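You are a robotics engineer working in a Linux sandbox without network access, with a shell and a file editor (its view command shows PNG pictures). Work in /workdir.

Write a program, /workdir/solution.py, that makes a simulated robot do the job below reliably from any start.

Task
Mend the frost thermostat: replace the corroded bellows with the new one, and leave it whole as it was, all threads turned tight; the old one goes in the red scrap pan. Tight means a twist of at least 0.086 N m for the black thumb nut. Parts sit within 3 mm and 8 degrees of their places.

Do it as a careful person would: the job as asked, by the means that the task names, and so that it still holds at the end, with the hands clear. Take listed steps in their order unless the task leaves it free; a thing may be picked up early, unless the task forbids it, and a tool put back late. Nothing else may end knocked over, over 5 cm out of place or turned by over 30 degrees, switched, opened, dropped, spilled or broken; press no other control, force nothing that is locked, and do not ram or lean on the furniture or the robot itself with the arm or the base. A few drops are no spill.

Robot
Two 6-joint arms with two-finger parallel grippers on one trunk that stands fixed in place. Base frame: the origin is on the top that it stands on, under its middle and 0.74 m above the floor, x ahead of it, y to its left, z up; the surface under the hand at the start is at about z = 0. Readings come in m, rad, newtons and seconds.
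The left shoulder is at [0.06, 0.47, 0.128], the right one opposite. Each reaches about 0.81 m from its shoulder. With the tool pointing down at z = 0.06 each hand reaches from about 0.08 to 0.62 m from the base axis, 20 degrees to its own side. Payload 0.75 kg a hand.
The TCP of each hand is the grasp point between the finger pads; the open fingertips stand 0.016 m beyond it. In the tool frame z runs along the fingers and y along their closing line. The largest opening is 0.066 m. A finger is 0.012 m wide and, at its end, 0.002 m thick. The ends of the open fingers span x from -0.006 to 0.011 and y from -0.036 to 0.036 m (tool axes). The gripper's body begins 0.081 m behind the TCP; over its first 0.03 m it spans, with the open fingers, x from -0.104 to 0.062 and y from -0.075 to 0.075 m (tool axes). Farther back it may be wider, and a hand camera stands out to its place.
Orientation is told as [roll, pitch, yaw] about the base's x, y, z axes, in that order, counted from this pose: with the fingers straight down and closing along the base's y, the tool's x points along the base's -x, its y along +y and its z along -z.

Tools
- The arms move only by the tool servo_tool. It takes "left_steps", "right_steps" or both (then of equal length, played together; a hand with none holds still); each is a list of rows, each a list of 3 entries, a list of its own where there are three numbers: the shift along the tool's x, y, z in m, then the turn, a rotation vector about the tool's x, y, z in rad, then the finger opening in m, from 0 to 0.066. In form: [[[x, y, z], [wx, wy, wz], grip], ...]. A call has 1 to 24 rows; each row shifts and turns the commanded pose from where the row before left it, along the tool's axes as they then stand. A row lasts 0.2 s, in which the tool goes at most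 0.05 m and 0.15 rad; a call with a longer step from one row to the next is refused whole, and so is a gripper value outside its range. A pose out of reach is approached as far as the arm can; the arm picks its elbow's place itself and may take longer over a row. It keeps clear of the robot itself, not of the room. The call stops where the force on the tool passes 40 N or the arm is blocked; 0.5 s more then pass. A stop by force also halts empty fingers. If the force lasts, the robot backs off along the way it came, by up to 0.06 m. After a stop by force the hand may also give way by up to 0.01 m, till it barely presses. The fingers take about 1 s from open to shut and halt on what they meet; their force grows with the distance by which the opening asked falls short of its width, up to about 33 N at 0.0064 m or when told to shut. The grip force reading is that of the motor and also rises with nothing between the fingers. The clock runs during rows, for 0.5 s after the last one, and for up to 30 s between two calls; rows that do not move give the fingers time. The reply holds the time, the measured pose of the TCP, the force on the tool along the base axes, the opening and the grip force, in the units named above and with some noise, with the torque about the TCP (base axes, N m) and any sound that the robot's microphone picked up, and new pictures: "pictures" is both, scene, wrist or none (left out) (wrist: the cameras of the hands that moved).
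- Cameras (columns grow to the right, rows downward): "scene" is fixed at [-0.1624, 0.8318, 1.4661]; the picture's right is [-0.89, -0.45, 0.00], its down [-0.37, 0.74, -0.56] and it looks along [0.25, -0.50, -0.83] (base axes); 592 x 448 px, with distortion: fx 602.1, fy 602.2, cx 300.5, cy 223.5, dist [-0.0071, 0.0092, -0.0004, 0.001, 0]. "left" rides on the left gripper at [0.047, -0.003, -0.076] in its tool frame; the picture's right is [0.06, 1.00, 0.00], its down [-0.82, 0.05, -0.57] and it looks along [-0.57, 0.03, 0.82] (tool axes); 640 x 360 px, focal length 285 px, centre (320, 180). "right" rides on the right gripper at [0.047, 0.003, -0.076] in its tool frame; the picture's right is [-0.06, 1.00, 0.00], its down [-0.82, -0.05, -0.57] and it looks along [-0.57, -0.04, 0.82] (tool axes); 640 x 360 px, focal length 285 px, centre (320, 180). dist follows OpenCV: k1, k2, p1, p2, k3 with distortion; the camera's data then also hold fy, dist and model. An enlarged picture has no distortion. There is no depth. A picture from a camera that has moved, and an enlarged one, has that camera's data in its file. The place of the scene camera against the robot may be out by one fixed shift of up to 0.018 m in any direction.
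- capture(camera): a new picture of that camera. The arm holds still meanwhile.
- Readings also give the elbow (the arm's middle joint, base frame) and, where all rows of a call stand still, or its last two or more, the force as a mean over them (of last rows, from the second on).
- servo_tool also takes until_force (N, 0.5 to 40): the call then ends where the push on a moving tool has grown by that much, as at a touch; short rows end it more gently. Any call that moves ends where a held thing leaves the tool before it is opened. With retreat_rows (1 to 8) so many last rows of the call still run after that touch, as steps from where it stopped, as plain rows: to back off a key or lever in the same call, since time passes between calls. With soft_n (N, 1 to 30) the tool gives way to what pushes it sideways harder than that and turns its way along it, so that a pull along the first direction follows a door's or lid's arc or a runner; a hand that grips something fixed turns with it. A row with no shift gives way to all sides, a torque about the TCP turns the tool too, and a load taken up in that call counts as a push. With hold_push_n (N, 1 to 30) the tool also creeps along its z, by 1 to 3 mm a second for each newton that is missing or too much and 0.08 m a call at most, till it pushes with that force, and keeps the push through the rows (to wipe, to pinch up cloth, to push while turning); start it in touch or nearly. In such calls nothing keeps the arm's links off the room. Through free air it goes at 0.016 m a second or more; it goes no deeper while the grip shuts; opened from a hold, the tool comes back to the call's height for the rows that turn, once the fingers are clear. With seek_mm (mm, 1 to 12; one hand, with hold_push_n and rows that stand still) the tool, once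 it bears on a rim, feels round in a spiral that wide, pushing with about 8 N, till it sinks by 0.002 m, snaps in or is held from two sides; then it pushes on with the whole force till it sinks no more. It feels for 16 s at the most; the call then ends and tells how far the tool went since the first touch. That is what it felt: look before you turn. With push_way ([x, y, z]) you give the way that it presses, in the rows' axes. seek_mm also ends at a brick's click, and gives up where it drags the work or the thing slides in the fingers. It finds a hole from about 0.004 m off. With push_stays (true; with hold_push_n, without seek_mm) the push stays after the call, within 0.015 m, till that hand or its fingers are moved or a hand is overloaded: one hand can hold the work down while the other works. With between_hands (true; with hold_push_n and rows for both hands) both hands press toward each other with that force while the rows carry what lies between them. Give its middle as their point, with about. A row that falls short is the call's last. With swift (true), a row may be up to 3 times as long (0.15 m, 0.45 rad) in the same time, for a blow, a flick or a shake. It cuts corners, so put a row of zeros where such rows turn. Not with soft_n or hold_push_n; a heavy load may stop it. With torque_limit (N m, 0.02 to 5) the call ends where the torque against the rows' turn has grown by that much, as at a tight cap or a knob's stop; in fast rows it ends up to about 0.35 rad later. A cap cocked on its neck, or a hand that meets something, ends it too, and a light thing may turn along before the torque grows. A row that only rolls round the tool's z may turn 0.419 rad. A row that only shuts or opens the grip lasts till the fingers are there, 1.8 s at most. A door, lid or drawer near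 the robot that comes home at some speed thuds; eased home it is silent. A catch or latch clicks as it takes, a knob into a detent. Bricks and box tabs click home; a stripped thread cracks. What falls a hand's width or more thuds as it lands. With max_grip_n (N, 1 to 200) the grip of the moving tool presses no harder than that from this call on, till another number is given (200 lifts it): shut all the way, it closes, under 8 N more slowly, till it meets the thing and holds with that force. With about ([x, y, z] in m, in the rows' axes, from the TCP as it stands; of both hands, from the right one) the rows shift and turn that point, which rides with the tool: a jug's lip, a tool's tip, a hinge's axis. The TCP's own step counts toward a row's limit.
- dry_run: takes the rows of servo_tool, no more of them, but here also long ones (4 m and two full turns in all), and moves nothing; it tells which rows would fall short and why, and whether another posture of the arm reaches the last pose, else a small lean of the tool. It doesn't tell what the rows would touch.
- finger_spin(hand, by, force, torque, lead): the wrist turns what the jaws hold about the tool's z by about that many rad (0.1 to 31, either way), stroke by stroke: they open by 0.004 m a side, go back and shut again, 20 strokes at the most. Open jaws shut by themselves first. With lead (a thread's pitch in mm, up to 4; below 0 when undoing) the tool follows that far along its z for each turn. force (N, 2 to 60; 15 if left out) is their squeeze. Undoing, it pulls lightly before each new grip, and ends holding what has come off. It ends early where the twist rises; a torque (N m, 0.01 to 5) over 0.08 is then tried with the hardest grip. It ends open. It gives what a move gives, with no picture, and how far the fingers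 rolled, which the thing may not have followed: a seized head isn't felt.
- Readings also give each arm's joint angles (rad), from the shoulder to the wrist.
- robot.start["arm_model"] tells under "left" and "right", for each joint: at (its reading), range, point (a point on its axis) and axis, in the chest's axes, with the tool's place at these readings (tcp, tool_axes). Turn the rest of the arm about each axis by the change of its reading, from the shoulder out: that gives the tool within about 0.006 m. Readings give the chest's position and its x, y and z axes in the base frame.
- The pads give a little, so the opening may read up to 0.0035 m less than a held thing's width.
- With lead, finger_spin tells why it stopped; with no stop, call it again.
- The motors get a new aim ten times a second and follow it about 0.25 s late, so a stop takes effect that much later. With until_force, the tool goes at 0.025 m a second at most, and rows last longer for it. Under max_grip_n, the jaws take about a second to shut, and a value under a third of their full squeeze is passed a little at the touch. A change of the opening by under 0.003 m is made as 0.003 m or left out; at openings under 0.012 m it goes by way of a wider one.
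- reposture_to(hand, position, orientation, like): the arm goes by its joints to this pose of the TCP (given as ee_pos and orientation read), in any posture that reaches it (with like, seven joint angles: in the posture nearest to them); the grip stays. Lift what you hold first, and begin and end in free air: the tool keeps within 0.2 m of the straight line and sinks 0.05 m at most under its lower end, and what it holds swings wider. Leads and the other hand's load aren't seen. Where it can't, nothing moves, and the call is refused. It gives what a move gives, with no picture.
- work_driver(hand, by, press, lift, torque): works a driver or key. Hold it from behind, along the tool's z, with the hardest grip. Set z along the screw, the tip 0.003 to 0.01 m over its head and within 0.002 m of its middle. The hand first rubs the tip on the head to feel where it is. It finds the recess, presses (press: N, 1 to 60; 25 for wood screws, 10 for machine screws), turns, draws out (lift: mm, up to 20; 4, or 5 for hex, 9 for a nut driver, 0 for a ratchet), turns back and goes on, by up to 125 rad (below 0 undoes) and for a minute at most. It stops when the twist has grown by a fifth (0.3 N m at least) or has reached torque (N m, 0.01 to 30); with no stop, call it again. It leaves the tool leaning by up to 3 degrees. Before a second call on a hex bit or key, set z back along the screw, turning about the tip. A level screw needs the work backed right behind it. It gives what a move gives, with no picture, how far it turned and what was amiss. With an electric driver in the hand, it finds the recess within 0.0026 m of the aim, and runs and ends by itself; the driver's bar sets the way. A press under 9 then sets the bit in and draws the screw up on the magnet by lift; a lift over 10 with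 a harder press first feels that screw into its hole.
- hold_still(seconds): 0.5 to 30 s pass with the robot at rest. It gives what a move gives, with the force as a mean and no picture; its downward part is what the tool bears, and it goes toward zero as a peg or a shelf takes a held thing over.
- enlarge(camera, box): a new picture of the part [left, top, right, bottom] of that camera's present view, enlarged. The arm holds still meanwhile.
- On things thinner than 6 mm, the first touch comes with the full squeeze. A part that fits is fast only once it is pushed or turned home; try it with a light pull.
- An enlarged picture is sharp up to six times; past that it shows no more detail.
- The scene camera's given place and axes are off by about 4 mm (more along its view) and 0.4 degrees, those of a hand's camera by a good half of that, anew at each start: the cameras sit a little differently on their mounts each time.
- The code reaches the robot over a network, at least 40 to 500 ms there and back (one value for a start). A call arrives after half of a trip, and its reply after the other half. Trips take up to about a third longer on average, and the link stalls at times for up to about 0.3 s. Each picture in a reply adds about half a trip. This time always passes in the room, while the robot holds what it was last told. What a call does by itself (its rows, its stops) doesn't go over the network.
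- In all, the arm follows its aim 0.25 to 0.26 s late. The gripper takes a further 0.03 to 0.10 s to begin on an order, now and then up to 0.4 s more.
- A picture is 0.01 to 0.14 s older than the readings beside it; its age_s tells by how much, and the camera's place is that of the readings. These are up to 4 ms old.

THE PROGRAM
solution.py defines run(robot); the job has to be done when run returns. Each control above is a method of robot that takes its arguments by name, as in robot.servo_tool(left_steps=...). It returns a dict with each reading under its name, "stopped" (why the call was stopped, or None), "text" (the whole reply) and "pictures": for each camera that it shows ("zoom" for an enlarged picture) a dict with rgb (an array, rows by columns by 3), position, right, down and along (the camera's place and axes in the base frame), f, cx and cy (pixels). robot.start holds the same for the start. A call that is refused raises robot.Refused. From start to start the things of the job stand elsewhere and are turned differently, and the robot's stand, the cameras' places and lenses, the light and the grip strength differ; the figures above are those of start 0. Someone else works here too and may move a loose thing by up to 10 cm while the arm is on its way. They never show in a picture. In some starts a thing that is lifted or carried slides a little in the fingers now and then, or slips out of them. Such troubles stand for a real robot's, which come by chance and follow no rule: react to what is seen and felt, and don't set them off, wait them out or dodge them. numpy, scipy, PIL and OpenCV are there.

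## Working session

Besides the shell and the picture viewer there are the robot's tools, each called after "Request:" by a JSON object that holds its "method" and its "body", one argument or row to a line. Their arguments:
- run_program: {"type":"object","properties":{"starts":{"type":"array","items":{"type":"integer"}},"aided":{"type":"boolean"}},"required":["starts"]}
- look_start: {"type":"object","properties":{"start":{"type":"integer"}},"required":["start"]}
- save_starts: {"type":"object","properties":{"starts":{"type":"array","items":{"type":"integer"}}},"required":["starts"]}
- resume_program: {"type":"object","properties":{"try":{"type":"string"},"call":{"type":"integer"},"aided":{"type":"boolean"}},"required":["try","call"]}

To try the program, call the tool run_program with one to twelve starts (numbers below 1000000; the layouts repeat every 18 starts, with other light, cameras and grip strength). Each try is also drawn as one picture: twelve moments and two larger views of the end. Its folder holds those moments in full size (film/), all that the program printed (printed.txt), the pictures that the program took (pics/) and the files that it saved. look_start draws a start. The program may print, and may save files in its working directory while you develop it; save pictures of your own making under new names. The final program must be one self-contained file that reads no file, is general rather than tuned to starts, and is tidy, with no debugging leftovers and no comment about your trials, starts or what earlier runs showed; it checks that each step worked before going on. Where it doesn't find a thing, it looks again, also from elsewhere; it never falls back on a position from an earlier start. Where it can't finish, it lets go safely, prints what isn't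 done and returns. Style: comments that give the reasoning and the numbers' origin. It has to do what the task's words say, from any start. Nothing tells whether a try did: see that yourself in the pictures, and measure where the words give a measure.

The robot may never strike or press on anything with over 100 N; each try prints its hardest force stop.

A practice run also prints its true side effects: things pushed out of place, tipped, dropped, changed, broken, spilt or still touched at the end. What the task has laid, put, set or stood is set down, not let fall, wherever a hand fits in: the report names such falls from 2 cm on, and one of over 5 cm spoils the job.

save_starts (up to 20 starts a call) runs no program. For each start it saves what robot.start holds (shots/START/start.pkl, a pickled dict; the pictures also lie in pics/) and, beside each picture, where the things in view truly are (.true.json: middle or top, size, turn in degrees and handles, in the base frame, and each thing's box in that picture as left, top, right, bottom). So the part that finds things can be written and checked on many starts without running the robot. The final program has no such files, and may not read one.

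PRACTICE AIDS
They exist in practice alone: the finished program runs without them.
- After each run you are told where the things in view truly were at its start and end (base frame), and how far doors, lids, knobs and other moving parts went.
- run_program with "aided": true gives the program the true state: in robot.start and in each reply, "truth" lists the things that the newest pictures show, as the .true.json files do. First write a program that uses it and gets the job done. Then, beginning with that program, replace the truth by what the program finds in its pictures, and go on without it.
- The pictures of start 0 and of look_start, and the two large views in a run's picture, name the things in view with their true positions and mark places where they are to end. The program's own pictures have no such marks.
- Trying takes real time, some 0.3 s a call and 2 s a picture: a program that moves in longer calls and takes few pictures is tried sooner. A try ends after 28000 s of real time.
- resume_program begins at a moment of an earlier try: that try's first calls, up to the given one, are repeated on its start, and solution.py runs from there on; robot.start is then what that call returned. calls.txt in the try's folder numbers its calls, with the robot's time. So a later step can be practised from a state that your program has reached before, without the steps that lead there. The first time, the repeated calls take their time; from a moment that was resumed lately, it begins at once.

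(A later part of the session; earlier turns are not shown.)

```bash
cd /workdir && cat src/60_job*
```

```text
# ---------------------------------------------------------------- the job

TURN = 2 * np.pi
FLAT = TURN / 8          # the nut grips like an octagon, whose corners lie along the plate when it is tight
OTHER_END = pose(rot([np.pi, 0, 0]), (0, 0, 9.9 * MM))       # of a nut
LEGIBLE = 35 * DEG       # on a knob that leans further the figures are not read
# The widths are what the fingers read on each part. The hollow bellows is held lightly, the rest with the full squeeze.
BELLOWS_GRIPS = [Grip(36.8, 7, 45, 15, middle=13), Grip(12.5, 9, 30, 15, (0, 180), (0,)).by_faces(12.5)]
BRIDGE_GRIPS = [Grip(23.2, 8.5, 35, 200, (90, 270), (0, 12, 24, -12), middle=15.5),
                Grip(7, -2, 30, 200, (0, 180), (0, 20, -20), (24, -24)).by_faces(4, (0, 180))]
NUT_GRIPS = [Grip(14.2, 3, 30, 200, range(0, 360, 45), (0,), pad=0, middle=4.8), Grip(8.7, -2, 25, 200, (0, 180), (0,)).by_faces(5),
             Grip(14.2, 1.5, 25, 200, tilts=(10, 22, 34, 46, -10, -22, -34))]       # from beside something tall
COVER_GRIPS = [Grip(55.3, 25, 62, 200, (0, 180), (0, 15, 30, 45, -15, -30), (6, -6, 18, -18, 30, 42))]
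KNOB_GRIPS = [Grip(31, 5, 30, 200, tilts=(0, 12, 24, 36, 46, -12, -24), middle=11, steep=(52, 65, 78)),
              Grip(18, 2, 35, 200, (0, 180), (0,)).by_faces(9.5),
              Grip(41.3, 0, 30, 200, tilts=(), middle=3, steep=range(108, 181, 12))]      # from below, by its skirt
PLATE_GRIPS = [Grip(55.3, 2.5, 45, 200, (0, 180), (0, 15, 30, -15, -30), (-10, 10, 30, -30))]
SPINDLE_GRIP = Grip(4.6, 28.3, 25, 200, tilts=(0, 15, 30, 45, -15, -30))


class Job(Worker):
    def __init__(self, robot):
        on_its_side, upside_down = [(0, 90, 0)], [(0, 180, 0)]
        self.plate = Thing("thermostat", PLATE, PLATE_GRIPS, look_alike=180)
        self.old, self.new = (Thing(name, solids, BELLOWS_GRIPS, clear=42, is_round=True, home=shift(AXIS, 0, 11), topples=topples)
                              for name, solids, topples in (("corroded bellows", OLD_BELLOWS, on_its_side),
                                                            ("new bellows", NEW_BELLOWS, on_its_side + upside_down)))
        self.bridge = Thing("bridge", BRIDGE, BRIDGE_GRIPS, clear=24, look_alike=180, home=shift(AXIS, 0, 33), topples=[(90, 0, 0), (109, 0, 0)])
        self.nuts = [Thing("thumb nut", NUT, NUT_GRIPS, clear=16, is_round=True, home=shift(x, 0, 41) @ flat(0, 0, FLAT / 2), topples=on_its_side)
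                     for x in STUDS]
        self.cover = Thing("cover", COVER, COVER_GRIPS, clear=66, look_alike=180, home=shift(0, 0, 10))
        self.knob = Thing("knob", KNOB, KNOB_GRIPS, clear=20, is_round=True, home=shift(AXIS, 0, 58), topples=[(0, 111, 0)] + upside_down)
        self.tray, self.pan = Thing("spares tray", SPARES_TRAY, margin=2, look_alike=90), Thing("scrap pan", SCRAP_PAN, margin=2, look_alike=90)
        self.leaflet, card = Thing("leaflet", PROP, margin=15), Thing("card", CARD, margin=15)
        foot, post = Thing("post's foot", POST_FOOT, margin=10), Thing("post", POST, margin=10)
        parts = [self.old, self.bridge, self.cover, self.knob, *self.nuts]
        super().__init__(robot, [self.plate, *parts, self.new, self.tray, self.pan, self.leaflet, card, foot, post])
        for part in parts:
            self.put(part, self.plate, part.home, FITTED)
        self.put(card, self.leaflet, CARD_PLACE, RIGID)
        self.put(foot, None, np.eye(4), RIGID)
        self.put(post, foot, POST_PLACE, RIGID)
        foot.loose = False
        self.turns_up = {nut: 0.0 for nut in self.nuts}      # from tight
        self.stiff = set()                                   # the nuts that do not turn under a light press
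        self.snapped = []                                    # the push fits that have been pressed home again
        self.silent = set()                                  # those that have been pressed without a snap
        self.origin = self.bench = None                      # where the thermostat belongs, and where it is worked on
        self.dial = Dial()

    # ---- finding the things

    def survey(self):
        for arm in self.arms:
            # Back along its own length the arm meets nothing, wherever the things stand.
            arm.stride(np.r_[arm.q[0], arm.rest[1:5], arm.q[5]], arm.rest, speed=0.15)
        wanted, scene, evidence = (self.plate, self.tray, self.pan), self.picture(self.scene), 0
        for station in range(len(self.arms[0].lookouts)):
            for arm in self.arms if station else ():
                arm.stride(arm.lookouts[station])
            pictures = [scene] + [self.picture(arm.camera) for arm in self.arms]
            for thing in wanted:
                if thing.local is not None or self.locate(thing, pictures[station > 0:], np.array([0.15, 0]), 0.55):
                    for picture in pictures[station > 0:]:
                        self.observe(picture, self.family(thing), 0.72)
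            evidence = self.find_leaflet(pictures, evidence)
            if all(thing.local is not None for thing in wanted):
                break
        for thing in wanted:
            if thing.local is None and not self.search(thing, np.array([0.2, 0]), (0.35,)):
                raise Trouble("the %s is not to be found" % thing.name)

    def find_leaflet(self, pictures, evidence):
        def faces_robot(places):
            return np.cos(np.arctan2(places[:, 1], places[:, 0] - 0.1) - places[:, 2] - np.pi / 2) > 0.6

        fit, T = self.candidates(self.leaflet, pictures, np.array([0.15, 0]), 0.7, allowed=faces_robot)[0]
        if fit > max(evidence, 0.4):
            self.put(self.leaflet, None, T, STANDING + spread(15, 0, 0, 3))
            for picture in pictures:
                self.observe(picture, self.family(self.leaflet))
        return max(fit, evidence)

    def circle(self, arm):
        """Look at the thermostat from three unlike sides, and yield each picture."""
        def novelty(T):
            return min((norm(gap(S, T)[3:]) + 3 * norm((S - T)[:3, 2]) for S in seen), default=0)

        self.retire(arm.other)
        seen = []
        for _ in range(3):
            views = self.viewpoints(arm, apply(self.plate.T, [0, 0, 0.05]), 0.19)
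            if views:
                seen.append(min(views, key=lambda view: view[0] - novelty(view[1]))[1])
                self.travel(arm, arm.reach(seen[-1]), OPEN)
                yield self.look(arm, self.plate)

    def inspect(self):
        """See the things from close by. Views from unlike sides show how each camera and each joint is off."""
        for arm in self.arms:
            list(self.circle(arm))
        self.origin = self.bench = self.plate.T
        arm = self.bring_camera(self.tray.T[:3, 3], 0.24)
        if arm:
            self.look(arm, self.tray)
        if not self.search(self.new, self.tray.T[:2, 3], (0.08, 0.2)):
            raise Trouble("the %s is not to be found" % self.new.name)

    def look(self, arm, thing, reach=29):
        """Any look at the knob also serves to learn its setting, or later to read it; mostly within half the figures' spacing."""
        picture, knob = super().look(arm, thing), self.knob
        if knob.parent is thing.root is self.plate and not self.snapped:
            self.dial.learn(picture, knob, self.things)
        elif (knob.parent is arm or knob.parent is None and thing is knob) and tilt_of(knob.T) < LEGIBLE:
            knob.local = knob.local @ flat(0, 0, self.dial.read(reach, picture, knob, self.things))
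        return picture

    def is_home(self, part):
        """A nut cannot lie that near its stud without being on it, if only on the tip."""
        off = inv(self.plate.T @ part.home) @ part.T
        aside, up, tilt = (6, 11, 20) if part in self.nuts else (2.5, 3.5, 5)
        return (norm(off[:2, 3]) < aside * MM and -3 * MM < off[2, 3] < up * MM and tilt_of(off) < tilt * DEG
                and (part.is_round or abs(yaw_of(off)) < 5 * DEG))

    def fit_on(self, part):
        """From now on the part rides with the plate, turned as it is."""
        turn = yaw_of(inv(self.plate.T @ part.home) @ part.T) * part.is_round
        height = np.clip(self.turns_up.get(part, 0), 0, THREAD) * PITCH
        self.put(part, self.plate, part.home @ flat(0, 0, turn, height), FITTED)

    def find_again(self, thing):
        before, was_on = thing.T, thing.parent is self.plate
        found = super().find_again(thing)
        if found and thing in self.nuts and thing.T[:3, 2] @ before[:3, 2] < -0.5:
            thing.local = thing.local @ OTHER_END        # its ends look alike, and it will hardly have swapped them
        arm = found and thing is self.knob and tilt_of(thing.T) < LEGIBLE and self.bring_camera(thing.T[:3, 3], 0.14)
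        if arm:
            self.look(arm, thing, 180)       # it may have turned by any angle
        if found and thing is self.plate and self.origin is not None:
            # The hands can only have swung it about a stud. If neither has stayed, someone has given it a new place.
            if min(norm(((thing.T - before) @ nut.home)[:2, 3]) for nut in self.nuts) > 25 * MM:
                self.origin, self.bench = (thing.T @ inv(before) @ T for T in (self.origin, self.bench))
        elif found and thing.home is not None and self.is_home(thing):
            if thing in self.nuts and not was_on:
                self.turns_up[thing] = THREAD
            self.fit_on(thing)
        return found

    # ---- moving the whole thermostat

    def supposing(self, T, cost):
        """What cost() would be with the thermostat standing at T."""
        before, self.plate.local = self.plate.local, T
        try:
            return cost() if self.room_at(self.plate, T) > 5 * MM else np.inf
        finally:
            self.plate.local = before

    def slide(self, goal):
        """Slide the thermostat to a goal, by its cover if that is on. Tells if a hand could do that."""
        part = self.cover if self.cover.parent is self.plate else self.plate
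        grip = part.grip
        ways = [(cost + self.supposing(goal, lambda: self.strain(arm, part.T @ G, grip.opening, grip.rise)), arm, G)
                for cost, arm, G in self.holds(part, grip)]
        cost, arm, G = min(ways, key=lambda way: way[0], default=(np.inf, None, None))
        if cost == np.inf:
            return False
        self.reach_round(arm, part, G, grip)
        self.shut_on(arm, part, grip)
        start, step = arm.T, gap(arm.T, goal @ inv(self.plate.T) @ arm.T)
        held = inv(start) @ self.plate.T
        arm.stride(*[arm.angles_for(raised(moved(start, part * step), mm)) for part, mm in ((0.3, 1), (0.7, 1), (1, -1))], speed=0.03, free=False)
        self.plate.local = arm.T @ held
        self.stand(self.plate, spread(3, 0, 0, 2))
        self.leave(arm)
        self.look(arm, self.plate)
        return True

    def with_room(self, plan, limit):
        """The outcome of plan(), which begins with its cost. If that is over the limit, a place close by may suit better."""
        outcome = plan()
        for distance in (35, 80) if outcome[0] > limit else ():
            places = [flat(*(self.origin[:2, 3] + rot([0, 0, turn * FLAT])[:2, 0] * distance * MM), yaw_of(self.origin)) for turn in range(8)]
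            cost, place = min(((self.supposing(T, lambda: plan()[0]), T) for T in places + [self.origin]), key=lambda way: way[0])
            if cost < outcome[0] - 3 and self.slide(place):
                self.bench, outcome = place, plan()
            if outcome[0] < np.inf:
                break
        return outcome

    def put_back(self):
        """The work may have moved the thermostat; more than a little of that is undone."""
        for _ in range(3):
            off = inv(self.origin) @ self.plate.T
            if norm(off[:2, 3]) < 20 * MM and abs(yaw_of(off)) < 12 * DEG:
                return
            step = gap(self.plate.T, self.origin)
            if not any(self.slide(moved(self.plate.T, part * step)) for part in (1, 0.6, 0.3)):
                raise Trouble("the %s cannot be moved back" % self.plate.name)

    # ---- pulling off the push fits

    def hold_cover_and(self, thing, grip, pull):
        """One hand on the cover and the other on a part above it. Returns the arms in that order."""
        def plan():
            cost, *holds = self.two_holds(self.cover, thing, grip, pull, 5 * MM * min(self.tries, 3))
            return cost + sum(self.remoteness(nut) for nut in self.nuts), *holds

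        cost, first, H, G = self.with_room(plan, 12)
        if cost == np.inf:
            raise Trouble("two hands cannot get at the %s" % self.plate.name)
        for arm, part, hold, its_grip in ((first, self.cover, H, self.cover.grip), (first.other, thing, G, grip)):
            self.reach_round(arm, part, hold, its_grip)
            self.shut_on(arm, part, its_grip)
        return first, first.other

    def pull_off(self, arm, thing):
        """The thermostat stands loose, so the other hand presses down a little harder than this one pulls."""
        holder = arm.other
        self.take(arm, thing)
        angles, holder_angles, start, arm.heard, holder.heard = arm.q, holder.q, (arm.T - holder.T)[2, 3], "", ""
        for force in range(6, 31, 4):        # friction adds some 7 N to the reading, and at 40 N the robot stops
            stopped = holder.push([0, 0, -min(force + 4, 25)], holder_angles) or arm.push([0, 0, force], angles)
            print("   pull", force, arm.force, holder.force, ((arm.T - holder.T)[2, 3] - start) / MM, arm.width, holder.width)  # DEV
            free = "pop" in arm.heard + holder.heard or (arm.T - holder.T)[2, 3] - start > 2.5 * MM
            if free or stopped:
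                break
        arm.push([0, 0, 0])
        holder.push([0, 0, 0])
        if not free:
            self.fit_on(thing)
            raise Trouble("the %s does not come off" % thing.name)

    def take_off_knob(self):
        if self.knob.parent is self.plate:
            holder, arm = self.hold_cover_and(self.knob, self.knob.grip, -18)
            self.pull_off(arm, self.knob)
            self.rise(arm, self.knob.clear)
            self.lay_aside(self.knob)
            self.retire(arm)
            self.leave(holder)
        self.lay_aside(self.knob)

    def take_off_cover(self):
        if self.cover.parent is self.plate:
            arm, holder = self.hold_cover_and(self.bridge, SPINDLE_GRIP, 18)
            self.pull_off(arm, self.cover)
            self.leave(holder)
            self.retire(holder)
            self.rise(arm, self.cover.clear - self.above(self.cover))
        self.lay_aside(self.cover)

    def lay_aside(self, thing):
        """Bring a part to the bare table, from its place or from wherever it has fallen."""
        if thing.parent not in self.arms and (thing in self.lost or self.room_at(thing, flat(*thing.T[:2, 3], yaw_of(thing.T))) < 3 * MM):
            self.pick(thing)
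        if thing.parent in self.arms:
            self.park(thing.parent, thing.T[:2, 3])
< truncated lines 261-308 >
...ions)
        angle = arm.roll_angle - roll
        self.turns_up[nut] -= angle / TURN
        self.fit_on(nut)
        self.follow(arm, nut, angle)
        swing = wrap(yaw_of(inv(start) @ self.plate.T) + angle / 2) - angle / 2
        self.turns_up[nut] -= swing / TURN
        swung = abs(swing) > 8 * DEG
        self.bench = self.plate.T if swung else self.bench
        nut.local = nut.local @ flat(0, 0, yaw_of(inv(nut.T) @ arm.T) + np.pi)
        print("   stroke %.2f" % self.turns_up[nut], arm.force, arm.torque, (inv(nut.T) @ arm.T)[:3, 3] / MM, "%.4f" % arm.width, "strayed", strayed[:2] / MM, swing / DEG)  # DEV
        return bool(stopped) or swung

    def follow(self, arm, nut, angle):
        """See where the thermostat is after a stroke; it may have swung along about the stud by any part of the angle."""
        stud, doubt = self.plate.T @ nut.home, spread(1.5, 0, 0, 2)
        self.loosen(self.plate, doubt)
        with suppress(Trouble):
            return self.look(arm, nut)
        picture, swings = self.picture(arm.camera), -np.sign(angle) * np.arange(-20 * DEG, abs(angle) + 20 * DEG, 10 * DEG)
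        guesses = [Guess(0, stud @ flat(0, 0, swing) @ inv(nut.home), STANDING + 4 * doubt, picture) for swing in swings]
        self.put(self.plate, None, self.rank(self.plate, guesses)[0].T, STANDING + doubt)
        self.lost.remove(self.plate)
        return self.look(arm, nut)

    def comes_away(self, arm, part):
        """Lift a part a little and see whether the thermostat stays behind. If not, lower it again."""
        arm.push([0, 0, 0])
        start, place, standing = arm.T, part.local, self.plate.T
        self.take(arm, part)
        for height in (12, 26):
            arm.settle(raised(start, height), 1.5, 3, free=False)
            self.check_hold(arm)
            # The picture is fitted from both guesses: that the thermostat hangs from the hand, and that it stands.
            picture, fits = self.picture(arm.camera), []
            for T, doubt in ((arm.T @ inv(start) @ standing, spread(2, 1, 2, 2)), (standing, STANDING + spread(1.5, 0, 0, 1.5))):
                self.put(self.plate, None, T, doubt)
                fits.append(self.fit(picture, self.family(self.plate), unseen=0.8).share)
            print("   lift %.2f %.2f" % tuple(fits), (arm.T - start)[2, 3] / MM)  # DEV
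            if abs(fits[1] - fits[0]) > 0.2 and max(fits) > 0.7:
                break
        if fits[1] > max(fits[0] - 0.1, 0.55):
            return True
        self.put(part, self.plate, place, FITTED)
        self.loosen(self.plate, spread(2, 0, 0, 3))
        arm.settle(start, 1, 3, free=False)
        return False

    def unscrew(self, nut):
        if nut.parent is self.plate:
            self.turn_off(nut, *self.strokes(nut))
        with suppress(Hidden):       # a nut that has rolled under the bridge must wait till that is off
            self.lay_aside(nut)

    def turn_off(self, nut, arm, low, high):
        stuck = int(not 0.1 < self.turns_up[nut] < THREAD - 0.3)
        for _ in range(60):
            if stuck and self.turns_up[nut] > THREAD - 0.3:
                # A nut that has been let go on the stud's tip catches again, and has to be turned on before it turns off.
                self.grip_nut(arm, nut, low, high)
                self.turns_up[nut], stuck = THREAD, 0
                self.twist(arm, nut, min(high - arm.roll_angle, np.pi), 6, torque_limit=0.12)
            self.grip_nut(arm, nut, high, low)
            stroke, to_go = arm.roll_angle - low, (THREAD - self.turns_up[nut]) * TURN
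            # So the thread is made to end in the middle of a stroke.
            stroke = to_go - stroke / 2 if 0.7 * stroke < to_go < 1.3 * stroke else min(stroke, max(to_go, 0) + np.pi)
            # The table holds about 0.14 N m under a press of 6 N, and twice that under 22 N.
            press, limit = (22, 0.25) if stuck or nut in self.stiff else (6, 0.12)
            held = self.twist(arm, nut, -min(stroke, FLAT if stuck else TURN), press, torque_limit=limit)
            stuck = stuck + 1 if held else 0
            if held:
                self.stiff.add(nut)
            if self.turns_up[nut] > THREAD - 0.3 * held and self.comes_away(arm, nut):
                self.stiff.discard(nut)
                return
            if stuck > 4:
                break
        raise Trouble("the %s does not come off" % nut.name)

    def screw_on(self, nut):
        if nut.parent is not self.plate:
            self.insert(nut, 8.5)
            self.turns_up[nut] = THREAD
            self.fit_on(nut)
        arm, low, high = self.strokes(nut)
        sticks = stops = 0
        sunk = threaded = False
        for _ in range(70):
            if arm.opening > 0 or sunk or arm.roll_angle > high - (FLAT if stops == 0 else FLAT / 3):
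                self.grip_nut(arm, nut, low, high)
            if self.turns_up[nut] > 0.45:
                sticks += self.twist(arm, nut, min(high - arm.roll_angle, (self.turns_up[nut] - 0.35) * TURN), 6, torque_limit=0.12)
            else:
                # A stop comes a quarter second late, hence the slow rows. Two stops running at well over 0.086 N m: it is tight.
                stopped = self.twist(arm, nut, min(high - arm.roll_angle, 39 * DEG), 12, step=1.8 * DEG, torque_limit=0.14)
                stops = stops + 1 if stopped else 0
            # Upside down it takes no thread. It drops to the bridge, and the fingertips with it, or else it turns on and on.
            sunk, overdue = (inv(nut.T) @ arm.T)[2, 3] < (TIP + 0.4) * MM, self.turns_up[nut] < -0.6
            if (sunk or overdue) and not threaded:
                if self.comes_away(arm, nut):
                    nut.local = nut.local @ OTHER_END
                    break
                threaded, stops = True, 0
            if stops == 2:
                self.leave(arm)
                self.look(arm, nut)
                return
            if sticks == 3:                      # it is cocked on the thread: off with it, and anew
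                self.turn_off(nut, arm, low, high)
                break
            if overdue:                          # it has taken the thread late
                self.turns_up[nut] = 0.45
        raise Trouble("the %s does not get tight" % nut.name)

    # ---- the bellows

    def scrap_old(self):
        while not (self.old.parent is None and (np.abs(inv(self.pan.T) @ self.old.T)[:3, 3] < [0.05, 0.05, 0.024]).all()):
            arm, goal = self.fetch(self.old, self.turns(self.old, self.pan.T @ shift(z=TRAY_FLOOR)))
            in_pan = inv(self.pan.T) @ goal
            self.travel(arm, arm.reach(raised(goal @ inv(self.old.local), 45)))
            self.look(arm, self.pan)
            self.set_down(arm, flat(*(self.pan.T @ in_pan)[:2, 3], yaw_of(goal), TRAY_FLOOR * MM), TRAY_FLOOR * MM)

    def clear_plate(self):
        for part in [self.new] * (self.new.parent is not None) + self.nuts:
            self.lay_aside(part)

    # ---- putting it together

    def align(self, arm, thing, home):
        """Bring a part over its place on the plate, going by pictures that show both."""
        def target():
            return raised(self.plate.T @ home @ inv(thing.local), thing.clear)

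        def edges_in_view(T):
            shapes = [(part.solids, inv(T @ arm.camera.local) @ part.T) for part in self.family(self.plate)]
            return sum(len(picture.edges(shapes + [(thing.solids, inv(arm.camera.local) @ thing.local)], i)[0]) for i in range(len(shapes)))

        # The part hides much of the plate, so look first from the side that shows most for the least way.
        self.retire(arm.other)
        picture, frame, views = self.look(arm, thing), flat(0, 0, yaw_of(target())), []
        for aside in [(0, 0), (-15, 0), (-30, 0), (40, 0), (0, 35), (0, -35), (0, 65), (0, -65)]:
            T = pose(None, (frame @ shift(*aside))[:3, 3]) @ target()
            if arm.reach(T) is not None and self.gaps(arm, [arm.reach(T)], arm.width, True).min() > 0:
                views.append((edges_in_view(T) / (1 + norm(aside) / 60), T))
        self.travel(arm, arm.reach(max(views, key=lambda view: view[0], default=(0, target()))[1]))
        self.look(arm, self.plate)
        if norm(gap(arm.T, target())[:2]) > 8 * MM:
            self.travel(arm, arm.reach(target()))
        arm.settle(target(), 1.0, 3)
        self.look(arm, self.plate)

    def above(self, thing):
        """How many mm a part is above its place."""
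        return (inv(self.plate.T) @ thing.T - thing.home)[2, 3] / MM

    def insert(self, thing, entry):
        """Start a part on its studs, seat or spindle, which it meets `entry` mm above its place. Returns the arm."""
        goal = self.plate.T @ thing.home
        arm, goal = self.fetch(thing, [goal] if thing is self.knob else self.turns(thing, goal))     # the knob keeps its setting
        home = inv(self.plate.T) @ goal
        self.align(arm, thing, home)
        for miss in range(9):
            # The holes leave about 1.3 mm of play. After a miss, try a little further out each time, all round.
            aside = flat(0, 0, 2.4 * miss) @ shift(0.2 * miss) @ flat(0, 0, -2.4 * miss)
            arm.come_down(raised(self.plate.T @ home @ aside @ inv(thing.local), entry + 3), 0.6)
            arm.go_on(self.above(thing) - entry + 6)
            if arm.force[2] > 9:      # in free air it reads up to 7 N; a touch may have cocked the part in the fingers
                self.loosen(thing, 4 * self.play_of(thing))
                if thing is self.knob:       # it has hardly any play, but slides in from 1 mm off when rocked
                    arm.rock(thing.T[:3, 3], 1.8 * DEG)
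            self.check_hold(arm)
            self.look(arm, self.plate)
            print("   insert", (inv(self.plate.T @ home) @ thing.T)[:3, 3] / MM, rotvec((inv(self.plate.T @ home) @ thing.T)[:3, :3]) / DEG, "F", arm.force)  # DEV
            if self.above(thing) < entry - 2:
                return arm
            self.rise(arm, 5)
        self.rise(arm, thing.clear - self.above(thing))
        self.park(arm, self.plate.T[:2, 3])
        raise Trouble("the %s does not go on" % thing.name)

    def seat(self, part, entry):
        """Set a part in its place, let go, and see that it has stayed there."""
        if part.parent is self.plate:
            return
        arm = self.insert(part, entry)
        arm.go_on(self.above(part) + 4)
        print("   seated", self.above(part), arm.force)  # DEV
        self.fit_on(part)
        self.leave(arm)
        if not self.sits(part, self.look(arm, part)):
            self.put(part, None, part.T, STANDING)
            raise self.miss(part)

    def sits(self, part, picture):
        """Does the picture show a loose part in its place?"""
        self.loosen(part, spread(2, 2, 3, 2))
        sits = self.observe(picture, [part], 0.4) and self.is_home(part)
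        print("   placed", part.name, sits, "%.2f" % self.share, (inv(part.home) @ part.local)[:3, 3] / MM, rotvec((inv(part.home) @ part.local)[:3, :3]) / DEG)  # DEV
        self.fit_on(part)
        return sits

    def check_inside(self):
        unsure = [self.new, self.bridge]
        for arm in sorted(self.arms, key=lambda arm: norm((arm.T - self.plate.T)[:3, 3])):
            for picture in self.circle(arm):
                unsure = [part for part in unsure if not self.sits(part, picture)]
                if not unsure:
                    return
        raise Hidden("the %s is not to be seen in its place" % unsure[0].name)

    def press_on(self, thing, entry):
        if thing.parent is self.plate and thing in self.snapped:
            return
        for arm in self.arms:
            arm.heard = ""
        if thing.parent is self.plate:
            arm = self.grasp(thing)
        else:
            arm = self.insert(thing, entry)
            arm.go_on(self.above(thing) + 2)
            if self.above(thing) > entry - 4 and arm.force[2] > 9:
                raise Trouble("the %s does not go on" % thing.name)
        angles = arm.q
        # The robot stops at a reading of 40 N, which friction lets it reach at about 32. More takes a brief, brisk push.
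        for force in (6, 11, 16, 21, 26, 31, 45):
            if "snap" in arm.heard:
                break
            arm.push([0, 0, -force], angles, 0.02 if force < 40 else 0.1)
            print("   press", force, self.above(thing), arm.force, arm.heard)  # DEV
        self.fit_on(thing)
        # With no snap heard it is looked at and pressed once more, and then tried with a light pull.
        if "snap" not in arm.heard and thing not in self.silent:
            self.silent.add(thing)
            self.put(thing, None, thing.T, STANDING)
            raise self.miss(thing)
        if "snap" not in arm.heard and self.comes_away(arm, thing):
            self.silent.discard(thing)
            raise Trouble("the %s does not snap home" % thing.name)
        self.snapped.append(thing)
        self.leave(arm)
        self.look(arm, thing)

    def steps(self):
        return [("find the things", self.survey), ("see them from close by", self.inspect),
                ("take off the knob", self.take_off_knob), ("take off the cover", self.take_off_cover),
                ("undo one nut", lambda: self.unscrew(self.nuts[0])), ("undo the other nut", lambda: self.unscrew(self.nuts[1])),
                ("take off the bridge", lambda: self.lay_aside(self.bridge)), ("put the old bellows in the pan", self.scrap_old),
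                ("clear the plate", self.clear_plate), ("seat the new bellows", lambda: self.seat(self.new, 7)),
                ("put the bridge back", lambda: self.seat(self.bridge, 15)), ("screw on one nut", lambda: self.screw_on(self.nuts[0])),
                ("screw on the other nut", lambda: self.screw_on(self.nuts[1])), ("check the inside", self.check_inside),
                ("put the cover back", lambda: self.press_on(self.cover, 11)), ("put the knob back", lambda: self.press_on(self.knob, 9.2)),
                ("leave the thermostat where it stood", self.put_back)]


def run(robot):
    job = Job(robot)
    steps, setbacks = job.steps(), 0
    try:
        while steps:
            try:
                job.attempt(steps[0][1])
                steps.pop(0)
            except Trouble:
                # A nut may have rolled under the bridge, or the bellows has jumped from its seat: take it apart and begin anew.
                if setbacks == 2 or job.new.parent is not job.plate or job.cover.parent is job.plate:
                    raise
                job.attempt(job.stand_down)
                steps, setbacks = job.steps()[4:], setbacks + 1
        print("The thermostat is mended.")
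    except Trouble as trouble:
        print("Stopped because %s. Not done: %s." % (trouble, "; ".join(what for what, _ in steps)))
    try:
        job.attempt(job.stand_down)
    except Trouble as trouble:
        print("The hands are not clear, because %s." % trouble)
```

```bash
cd /workdir && sed -n 255,315p src/60_job.py; cat src/50_skills.py
```

```text
    def lay_aside(self, thing):
        """Bring a part to the bare table, from its place or from wherever it has fallen."""
        if thing.parent not in self.arms and (thing in self.lost or self.room_at(thing, flat(*thing.T[:2, 3], yaw_of(thing.T))) < 3 * MM):
            self.pick(thing)
        if thing.parent in self.arms:
            self.park(thing.parent, thing.T[:2, 3])

    # ---- threads

    def remoteness(self, nut):
        """A cost for a nut that even the nearer arm has to stretch for; a nearly straight arm steers badly."""
        return (max(min(norm(arm.kin.to_wrist(nut.T @ nut.grip.poses[0][1])) for arm in self.arms) - 0.545, 0) / 0.01) ** 2

    def strokes(self, nut):
        """The arm that can best turn a nut, and between which angles of its last joint."""
        def way(arm):
            cost, G = min(((self.strain(arm, nut.T @ G, nut.grip.opening, nut.grip.rise), G) for _, G in nut.grip.poses), key=lambda way: way[0])
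            low, high = self.roll_range(arm, nut.T @ G, nut.grip.opening)
            return cost + self.remoteness(nut) / 2 + (6 / (high - low - FLAT / 2) if high - low > FLAT else np.inf), arm, low, high

        cost, *best = self.with_room(lambda: min(map(way, self.arms), key=lambda way: way[0]), 6)
        if cost == np.inf:
            raise Trouble("there is no room to turn the %s" % nut.name)
        return best

    def grip_nut(self, arm, nut, start, end):
        """Shut the fingers on two flats of a nut, for a stroke of the last joint from about start towards end."""
        holds = [(arm.kin.roll_sign * q[5], G) for _, G in nut.grip.poses for q in [arm.reach(nut.T @ G)] if q is not None]
        holds = sorted((hold for hold in holds if -0.02 < (hold[0] - start) / (end - start) < 1), key=lambda hold: abs(hold[0] - start))
        if not holds:
            raise Trouble("no hand can get at the %s" % nut.name)
        roll, G = holds[0]
        if arm.opening > 0:
            self.hover(arm, nut, holds[:5][-1][1], nut.grip)     # a look from the other side shows where the hand's own axis is
            self.reach_round(arm, nut, G, nut.grip)
        else:
            # The press has slid the fingertips down to the bridge. They must not sink beside it when they open.
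            arm.push([0, 0, 2])
            arm.opening = 25 * MM
            arm.nudge(nut.T @ flat(0, 0, yaw_of(inv(nut.T) @ arm.T) + np.pi) @ nut.grip.poses[0][1])
            arm.roll(roll - arm.roll_angle, 0.4)
            self.look(arm, nut)
            arm.settle(nut.T @ G, 0.5, 4)
        self.shut_on(arm, nut, nut.grip)

    def twist(self, arm, nut, angle, press, **options):
        """One stroke, clockwise if positive. Tells if the nut has held against it.

        The press keeps the thermostat from turning along. Under it the hand strays, so it aims back to where the work began.
        """
        start, roll, strayed = self.plate.T, arm.roll_angle, ((self.plate.T - self.bench) @ nut.home)[:3, 3] * [1, 1, 0]
        back = -strayed * min(0.6, 2.5 * MM / (norm(strayed) + 1e-9)) * (0.3 < self.turns_up[nut] < THREAD - 1)
        arm.push([0, 0, -press], arm.angles_for(pose(None, back) @ arm.T))
        stopped = arm.roll(angle, **options)
        angle = arm.roll_angle - roll
        self.turns_up[nut] -= angle / TURN
        self.fit_on(nut)
        self.follow(arm, nut, angle)
        swing = wrap(yaw_of(inv(start) @ self.plate.T) + angle / 2) - angle / 2
        self.turns_up[nut] -= swing / TURN
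        swung = abs(swing) > 8 * DEG


# ---------------------------------------------------------------- looking, taking and putting

LEAN = 40 * DEG          # a hand that leans further than this when it puts something down comes too near the table


class Worker(Planner):
    def __init__(self, robot, things):
        super().__init__(robot, things)
        self.lost, self.tries = [], 0

    def load(self, arm):
        return next((thing for thing in self.all_things if thing.parent is arm), None)

    def stand(self, thing, doubt, height=0.0):
        """Take a thing to stand upright under where it was last known."""
        self.put(thing, None, flat(*thing.T[:2, 3], yaw_of(thing.T), height), STANDING + doubt)

    def miss(self, thing):
        """Note that a thing has to be searched for. Returns the trouble to raise."""
        self.lost += [thing] * (thing not in self.lost)
        return Trouble("the %s is not where it was" % thing.name)

    def check_hold(self, arm):
        thing = self.load(arm)
        if thing and arm.width < arm.hold.width - 4 * MM:
            self.stand(thing, spread(20, 0, 0, 20))
            raise self.miss(thing)

    def travel(self, arm, angles, opening=None):
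        if angles is None:
            raise Trouble("the %s arm cannot reach that far" % arm.name)
        opening = arm.opening if opening is None else opening
        if self.gaps(arm, [arm.q], opening).min() > 0:       # or else the fingers would strike something, and must wait
            arm.opening = opening
        for again in range(3):
            if arm.astray:
                arm.resync()
            arm.stride(*self.route(arm, angles), speed=0.12 if self.load(arm) else 0.2, dwell=2)
            self.check_hold(arm)
            # Friction and weight do not explain this much lag or ease.
            arm.astray |= np.abs(arm.q - angles).max() > 3 * DEG or not again and np.abs(arm.ease - SAG).max() > 1.45 * DEG
            if not arm.astray:
                arm.opening = opening
                return
        raise Trouble("the %s arm is held up on its way" % arm.name)

    def retire(self, arm):
        if arm.opening > 0 and np.abs(arm.q - arm.rest).max() > 4 * DEG:
            self.travel(arm, arm.rest)

    def rise(self, arm, mm, speed=0.03):
        start = arm.T
        arm.stride(*[arm.angles_for(raised(start, part)) for part in np.linspace(0, mm, 2 + int(abs(mm) / 25))[1:]], speed=speed, dwell=2)
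        self.check_hold(arm)

    # ---- looking

    def play_of(self, thing):
        A = adjoint(inv(thing.local) @ PADS)
        return A @ PLAY @ A.T

    def look(self, arm, thing):
        """Look at a thing with all that it is part of, and at what the hand holds."""
        picture, root, load = self.picture(arm.camera), thing.root, self.load(arm)
        for other in self.things:
            if other.parent is None and other.loose:
                self.loosen(other, level(other.T, spread(0.3, 0, 0, 0.3)))
        if load:
            self.loosen(load, 0.2 * self.play_of(load))
            self.confirm(picture, load, 40 * self.play_of(load), 0.5)
        if root is not self.landmark:
            self.observe(picture, self.family(self.landmark), 0.65)
        if root is not arm and not self.confirm(picture, root, level(root.T, spread(6, 0, 0, 5))):
            # Behind a load so little may show that one dim corner spoils the fit. After two tries, part of a match will do.
            if not (load and self.tries > 1 and self.fit(picture, self.family(root), unseen=0.8).share > 0.3):
                raise self.miss(root)
        return picture

    def confirm(self, picture, thing, slack, need=0.6):
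        """Does the picture fit with the thing being where it was thought to be, or within slack of that?"""
        if self.observe(picture, self.family(thing), unseen=0.8):
            return True
        self.loosen(thing, slack)
        # A jolt may have cocked the loose parts on it.
        return (self.observe(picture, self.family(thing), need, unseen=0.8)
                or thing is self.landmark and self.observe(picture, [thing], 0.75))

    def bring_camera(self, point, distance):
        """Move the empty hand that can do so best to where it sees a point. Returns that arm, if there is one."""
        views = [(cost, arm, T) for arm in self.arms if arm.opening > 0 for cost, T in self.viewpoints(arm, point, distance)[:2]]
        for _, arm, T in sorted(views, key=lambda view: view[0]):
            with suppress(Trouble):
                self.retire(arm.other)
                self.travel(arm, arm.reach(T), OPEN)
                return arm
        return None

    def search(self, thing, centre, radii, fallen=False):
        """Look for a thing from where the cameras are and then from other places, in ever wider circles."""
        def cameras(radius):
            yield min((arm.camera for arm in self.arms), key=lambda camera: norm(camera.T[:2, 3] - centre))
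            for ring in (0, 0.6 * radius):
                for bearing in np.arange(0, 2 * np.pi, np.pi / 3) if ring else (0,):
                    arm = self.bring_camera(np.r_[centre + ring * np.array([np.cos(bearing), np.sin(bearing)]), 0], 0.26)
                    if arm:
                        yield arm.camera
                yield self.scene
        return any(self.locate(thing, [self.picture(camera)], centre, radius, fallen, enlarge=True)
                   for radius in radii for camera in cameras(radius))

    def find_again(self, thing):
        """What was moved by someone else lies within 10 cm; what has fallen may have rolled further."""
        return self.search(thing, thing.T[:2, 3], (0.14, 0.3), fallen=True)

    def review(self):
        """See whether each loose thing is still where it was."""
        for thing in self.things:
            arm = thing.parent is None and thing.loose and thing.margin < 5 * MM and self.bring_camera(thing.T[:3, 3], 0.24)
            if arm and not self.confirm(self.picture(arm.camera), thing, level(thing.T, spread(6, 0, 0, 5))):
                self.miss(thing)

    # ---- taking

    def hover(self, arm, thing, G, grip):
        """Bring the open hand over the place where it will hold a thing."""
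        self.retire(arm.other)
        for _ in range(4):
            self.travel(arm, arm.reach(raised(thing.T @ G, grip.rise)), grip.opening)
            self.look(arm, thing)
            off = gap(arm.T, raised(thing.T @ G, grip.rise))
            print("   hover", off[:3] / MM, off[3:] / DEG, arm.ease / DEG)  # DEV
            if norm(off[:3]) < 6 * MM and norm(off[3:]) < 3 * DEG:
                return

    def reach_round(self, arm, thing, G, grip):
        self.hover(arm, thing, G, grip)
        arm.settle(raised(thing.T @ G, grip.rise), 1.2, 2)
        arm.stride(*[arm.angles_for(raised(thing.T @ G, mm)) for mm in (grip.rise / 2, 2)], speed=0.04)
        arm.settle(thing.T @ G, 0.8, 3, free=False)

    def shut_on(self, arm, thing, grip):
        arm.hold = grip
        arm.grip(0, max_grip_n=grip.force)
        self.loosen(thing.root, spread(0.7, 0, 0, 1))
        print("   shut", thing.name, "%.4f" % arm.width)  # DEV
        if abs(arm.width - grip.width) > 3 * MM:
            trouble = self.miss(thing.root)
            raise self.miss(thing) if thing.is_round and arm.width < 8 * MM else trouble     # a small part may have fallen off

    def leave(self, arm):
        """Stop pressing, open the hand, and draw it up and off unless the other one is in the way."""
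        arm.push([0, 0, -2])
        arm.opening = arm.hold.opening
        if arm.hold.centre:      # a finger may lie under the part, and would tip it over again
            arm.stride(arm.angles_for(arm.T @ shift(z=-20)), speed=0.03)
        if self.gaps(arm, [arm.angles_for(raised(arm.T, arm.hold.rise))], arm.opening)[1] > -8 * MM:
            self.rise(arm, arm.hold.rise, 0.06)
        else:
            arm.push([0, 0, 0])

    def take(self, arm, thing):
        """From now on the thing rides with the hand; the fingers have centred it and set it square between them."""
        held = inv(arm.T) @ thing.T
        closing = held[1, :3]
        square = closing * [1, 1, 0] / norm(closing[:2]) if thing.is_round and not arm.hold.centre else np.round(closing)
        held[:3, :3], held[1, 3] = held[:3, :3] @ rot(np.cross(square, closing)), -square[2] * arm.hold.centre
        self.put(thing, arm, held, RIGID)
        self.lost = [other for other in self.lost if other is not thing]
        self.loosen(thing, 2 * self.play_of(thing))

    def choose_hold(self, thing, grip, goals=()):
        """The arm and the hand's pose that suit a thing best where it is, and one of the goals too if that can be."""
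        ways = self.holds(thing, grip)
        best = (np.inf, *ways[0][1:]) if ways else (np.inf, None, None)
        for cost, arm, G in ways if goals else ():
            if cost < best[0] - 0.3:
                best = min(best, (cost + self.best_goal(arm, grip, G, goals)[0], arm, G), key=lambda way: way[0])
        return best[1:]

    def grasp(self, thing, goals=()):
        for grip in () if thing in self.lost else thing.grips + [grip.narrow for grip in thing.grips]:
            arm, G = self.choose_hold(thing, grip, goals)
            if arm:
                self.reach_round(arm, thing, G, grip)
                self.shut_on(arm, thing, grip)
                return arm
        self.miss(thing)
        raise Hidden("no hand can get at the %s" % thing.name)

    def pick(self, thing, goals=()):
        arm = self.grasp(thing, goals)
        height = thing.clear if thing.T[2, 3] > 8 * MM else 15
        self.take(arm, thing)
        self.rise(arm, height)

    def fetch(self, thing, goals):
        """Get a thing into a hand that can take it to one of the goals. Returns that arm and that goal."""
        for _ in range(5):
            if thing.parent not in self.arms:
                self.pick(thing, goals)
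            arm = thing.parent
            cost, goal = self.best_goal(arm, arm.hold, inv(thing.local), goals)
            if cost < np.inf and arm.hold is thing.grip:
                return arm, goal
            self.park(arm, goal[:2, 3])      # for the other hand, or for a proper hold
        raise Trouble("no hand can take the %s to its place" % thing.name)

    # ---- putting down

    def set_down(self, arm, goal, floor=0.0):
        """Stand the held thing on the table or in a tray. The hand aims a little too low; the soft joints give."""
        thing = self.load(arm)
        G = inv(thing.local)
        self.travel(arm, arm.reach(raised(goal @ G, 18)))
        self.look(arm, thing)
        goal = goal @ flat(0, 0, yaw_of(G @ thing.local) * thing.is_round)       # if that has turned in the hand, the hand need not
        arm.stride(*[arm.angles_for(raised(goal @ inv(thing.local), mm)) for mm in (6, -5)], speed=0.025, free=False)
        self.check_hold(arm)
        print("     lower ->", (inv(goal) @ thing.T)[:3, 3] / MM, rotvec((inv(goal) @ thing.T)[:3, :3]) / DEG, "F", arm.force)  # DEV
        if (thing.T - goal)[2, 3] > 6 * MM and self.tries < 2:
            self.rise(arm, 15)
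            raise Trouble("something is in the way of the %s" % thing.name)
        if tilt_of(goal) < 80 * DEG:
            self.stand(thing, spread(2, 1, 0, 2), floor)
        else:
            self.put(thing, None, thing.T, STANDING)
        self.leave(arm)
        if tilt_of(goal) < 5 * DEG:
            self.look(arm, thing)
        elif not self.find_again(thing):
            raise self.miss(thing)

    def turns(self, thing, goal, step=30):
        return [goal @ flat(0, 0, turn * DEG) for turn in range(0, 360, step if thing.is_round else 360)]

    def parking(self, arm, thing, near):
        """A free spot close by where this hand can put the thing down.

        What was picked up lying is put down as upright as the hand allows, and then rights itself. If it leans too
        far for that, it would tumble back: it is laid on its side instead, to be taken anew.
        """
        G = inv(thing.local)
        pointing = -G[:3, 2]
        axis, tilt = np.cross(pointing, [0, 0, 1]), np.arccos(np.clip(pointing[2], -1, 1))
        lean = tilt - LEAN if tilt - LEAN < 70 * DEG else max(tilt - LEAN, tilt_of(thing.rests[1]))
        rest = thing.resting(rot(axis / norm(axis) * lean)) if lean > 9 * DEG else np.eye(4)
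        tips = apply(rest @ G, np.vstack([finger(side, arm.hold.opening) for side in (-1, 1)]))
        rest = raised(rest, max(1 - tips[:, 2].min() / MM, 0))
        for room in (30 * MM, 12 * MM):
            best = (np.inf, None)
            for spot in self.free_spots(thing, near, room):
                distance = norm(spot[:2, 3] - near) / 0.04
                if distance > best[0] - 0.3 - 3 * bool(arm.hold.centre):
                    break
                if norm(arm.kin.to_wrist(raised(spot @ rest @ G, arm.hold.rise))) < STRETCH + 0.15 * thing.is_round * np.sin(min(tilt, LEAN)):
                    cost, goal = self.best_goal(arm, arm.hold, G, [T @ rest for T in self.turns(thing, spot, 90)])
                    if cost + distance < best[0] and (arm.hold is thing.grip or self.can_take(arm, thing.grip, spot)):
                        best = cost + distance, goal
            if best[0] < np.inf:
                return best[1]
        raise Trouble("there is no room to put down the %s" % thing.name)

    def park(self, arm, near):
        self.set_down(arm, self.parking(arm, self.load(arm), near))

    # ---- when something goes wrong

    def attempt(self, step):
        """Do a step. Each one goes on from whatever state it finds, so after trouble it is simply begun again."""
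        troubles = []
        while len(troubles) < 8 and sum(isinstance(trouble, Hidden) for trouble in troubles) < 2:
            self.tries = len(troubles)
            try:
                if troubles:
                    self.recover()
                return step()
            except (Trouble, self.robot.Refused, ValueError) as trouble:
                print("   TROUBLE", trouble if isinstance(trouble, Trouble) else traceback.format_exc())  # DEV
                troubles.append(trouble if isinstance(trouble, Trouble) else Trouble(trouble))
        raise troubles[-1]

    def let_go(self):
        """Find out what the hands still hold, and open those that carry nothing."""
        reply = self.robot.hold_still(seconds=1.5)      # for fingers to shut and for what fell to come to rest
        for arm in self.arms:
            arm.read(reply)
            with suppress(Trouble):
                self.check_hold(arm)
        for arm in sorted(self.arms, key=lambda arm: -arm.T[2, 3]):
            if arm.opening == 0 and not self.load(arm):
                self.leave(arm)
                if arm.other.opening == 0 and not self.load(arm.other):
                    self.retire(arm)

    def recover(self):
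        self.let_go()
        if self.tries > 1 and not self.lost:
            self.review()
        self.lost = [thing for thing in self.lost if not self.find_again(thing)]

    def stand_down(self):
        """Put down whatever is held and take the hands out of the way."""
        if any(arm.opening == 0 for arm in self.arms):
            self.let_go()
        for arm in self.arms:
            if self.load(arm):
                self.park(arm, arm.T[:2, 3])
        for arm in sorted(self.arms, key=lambda arm: -arm.T[2, 3]):
            self.retire(arm)
```

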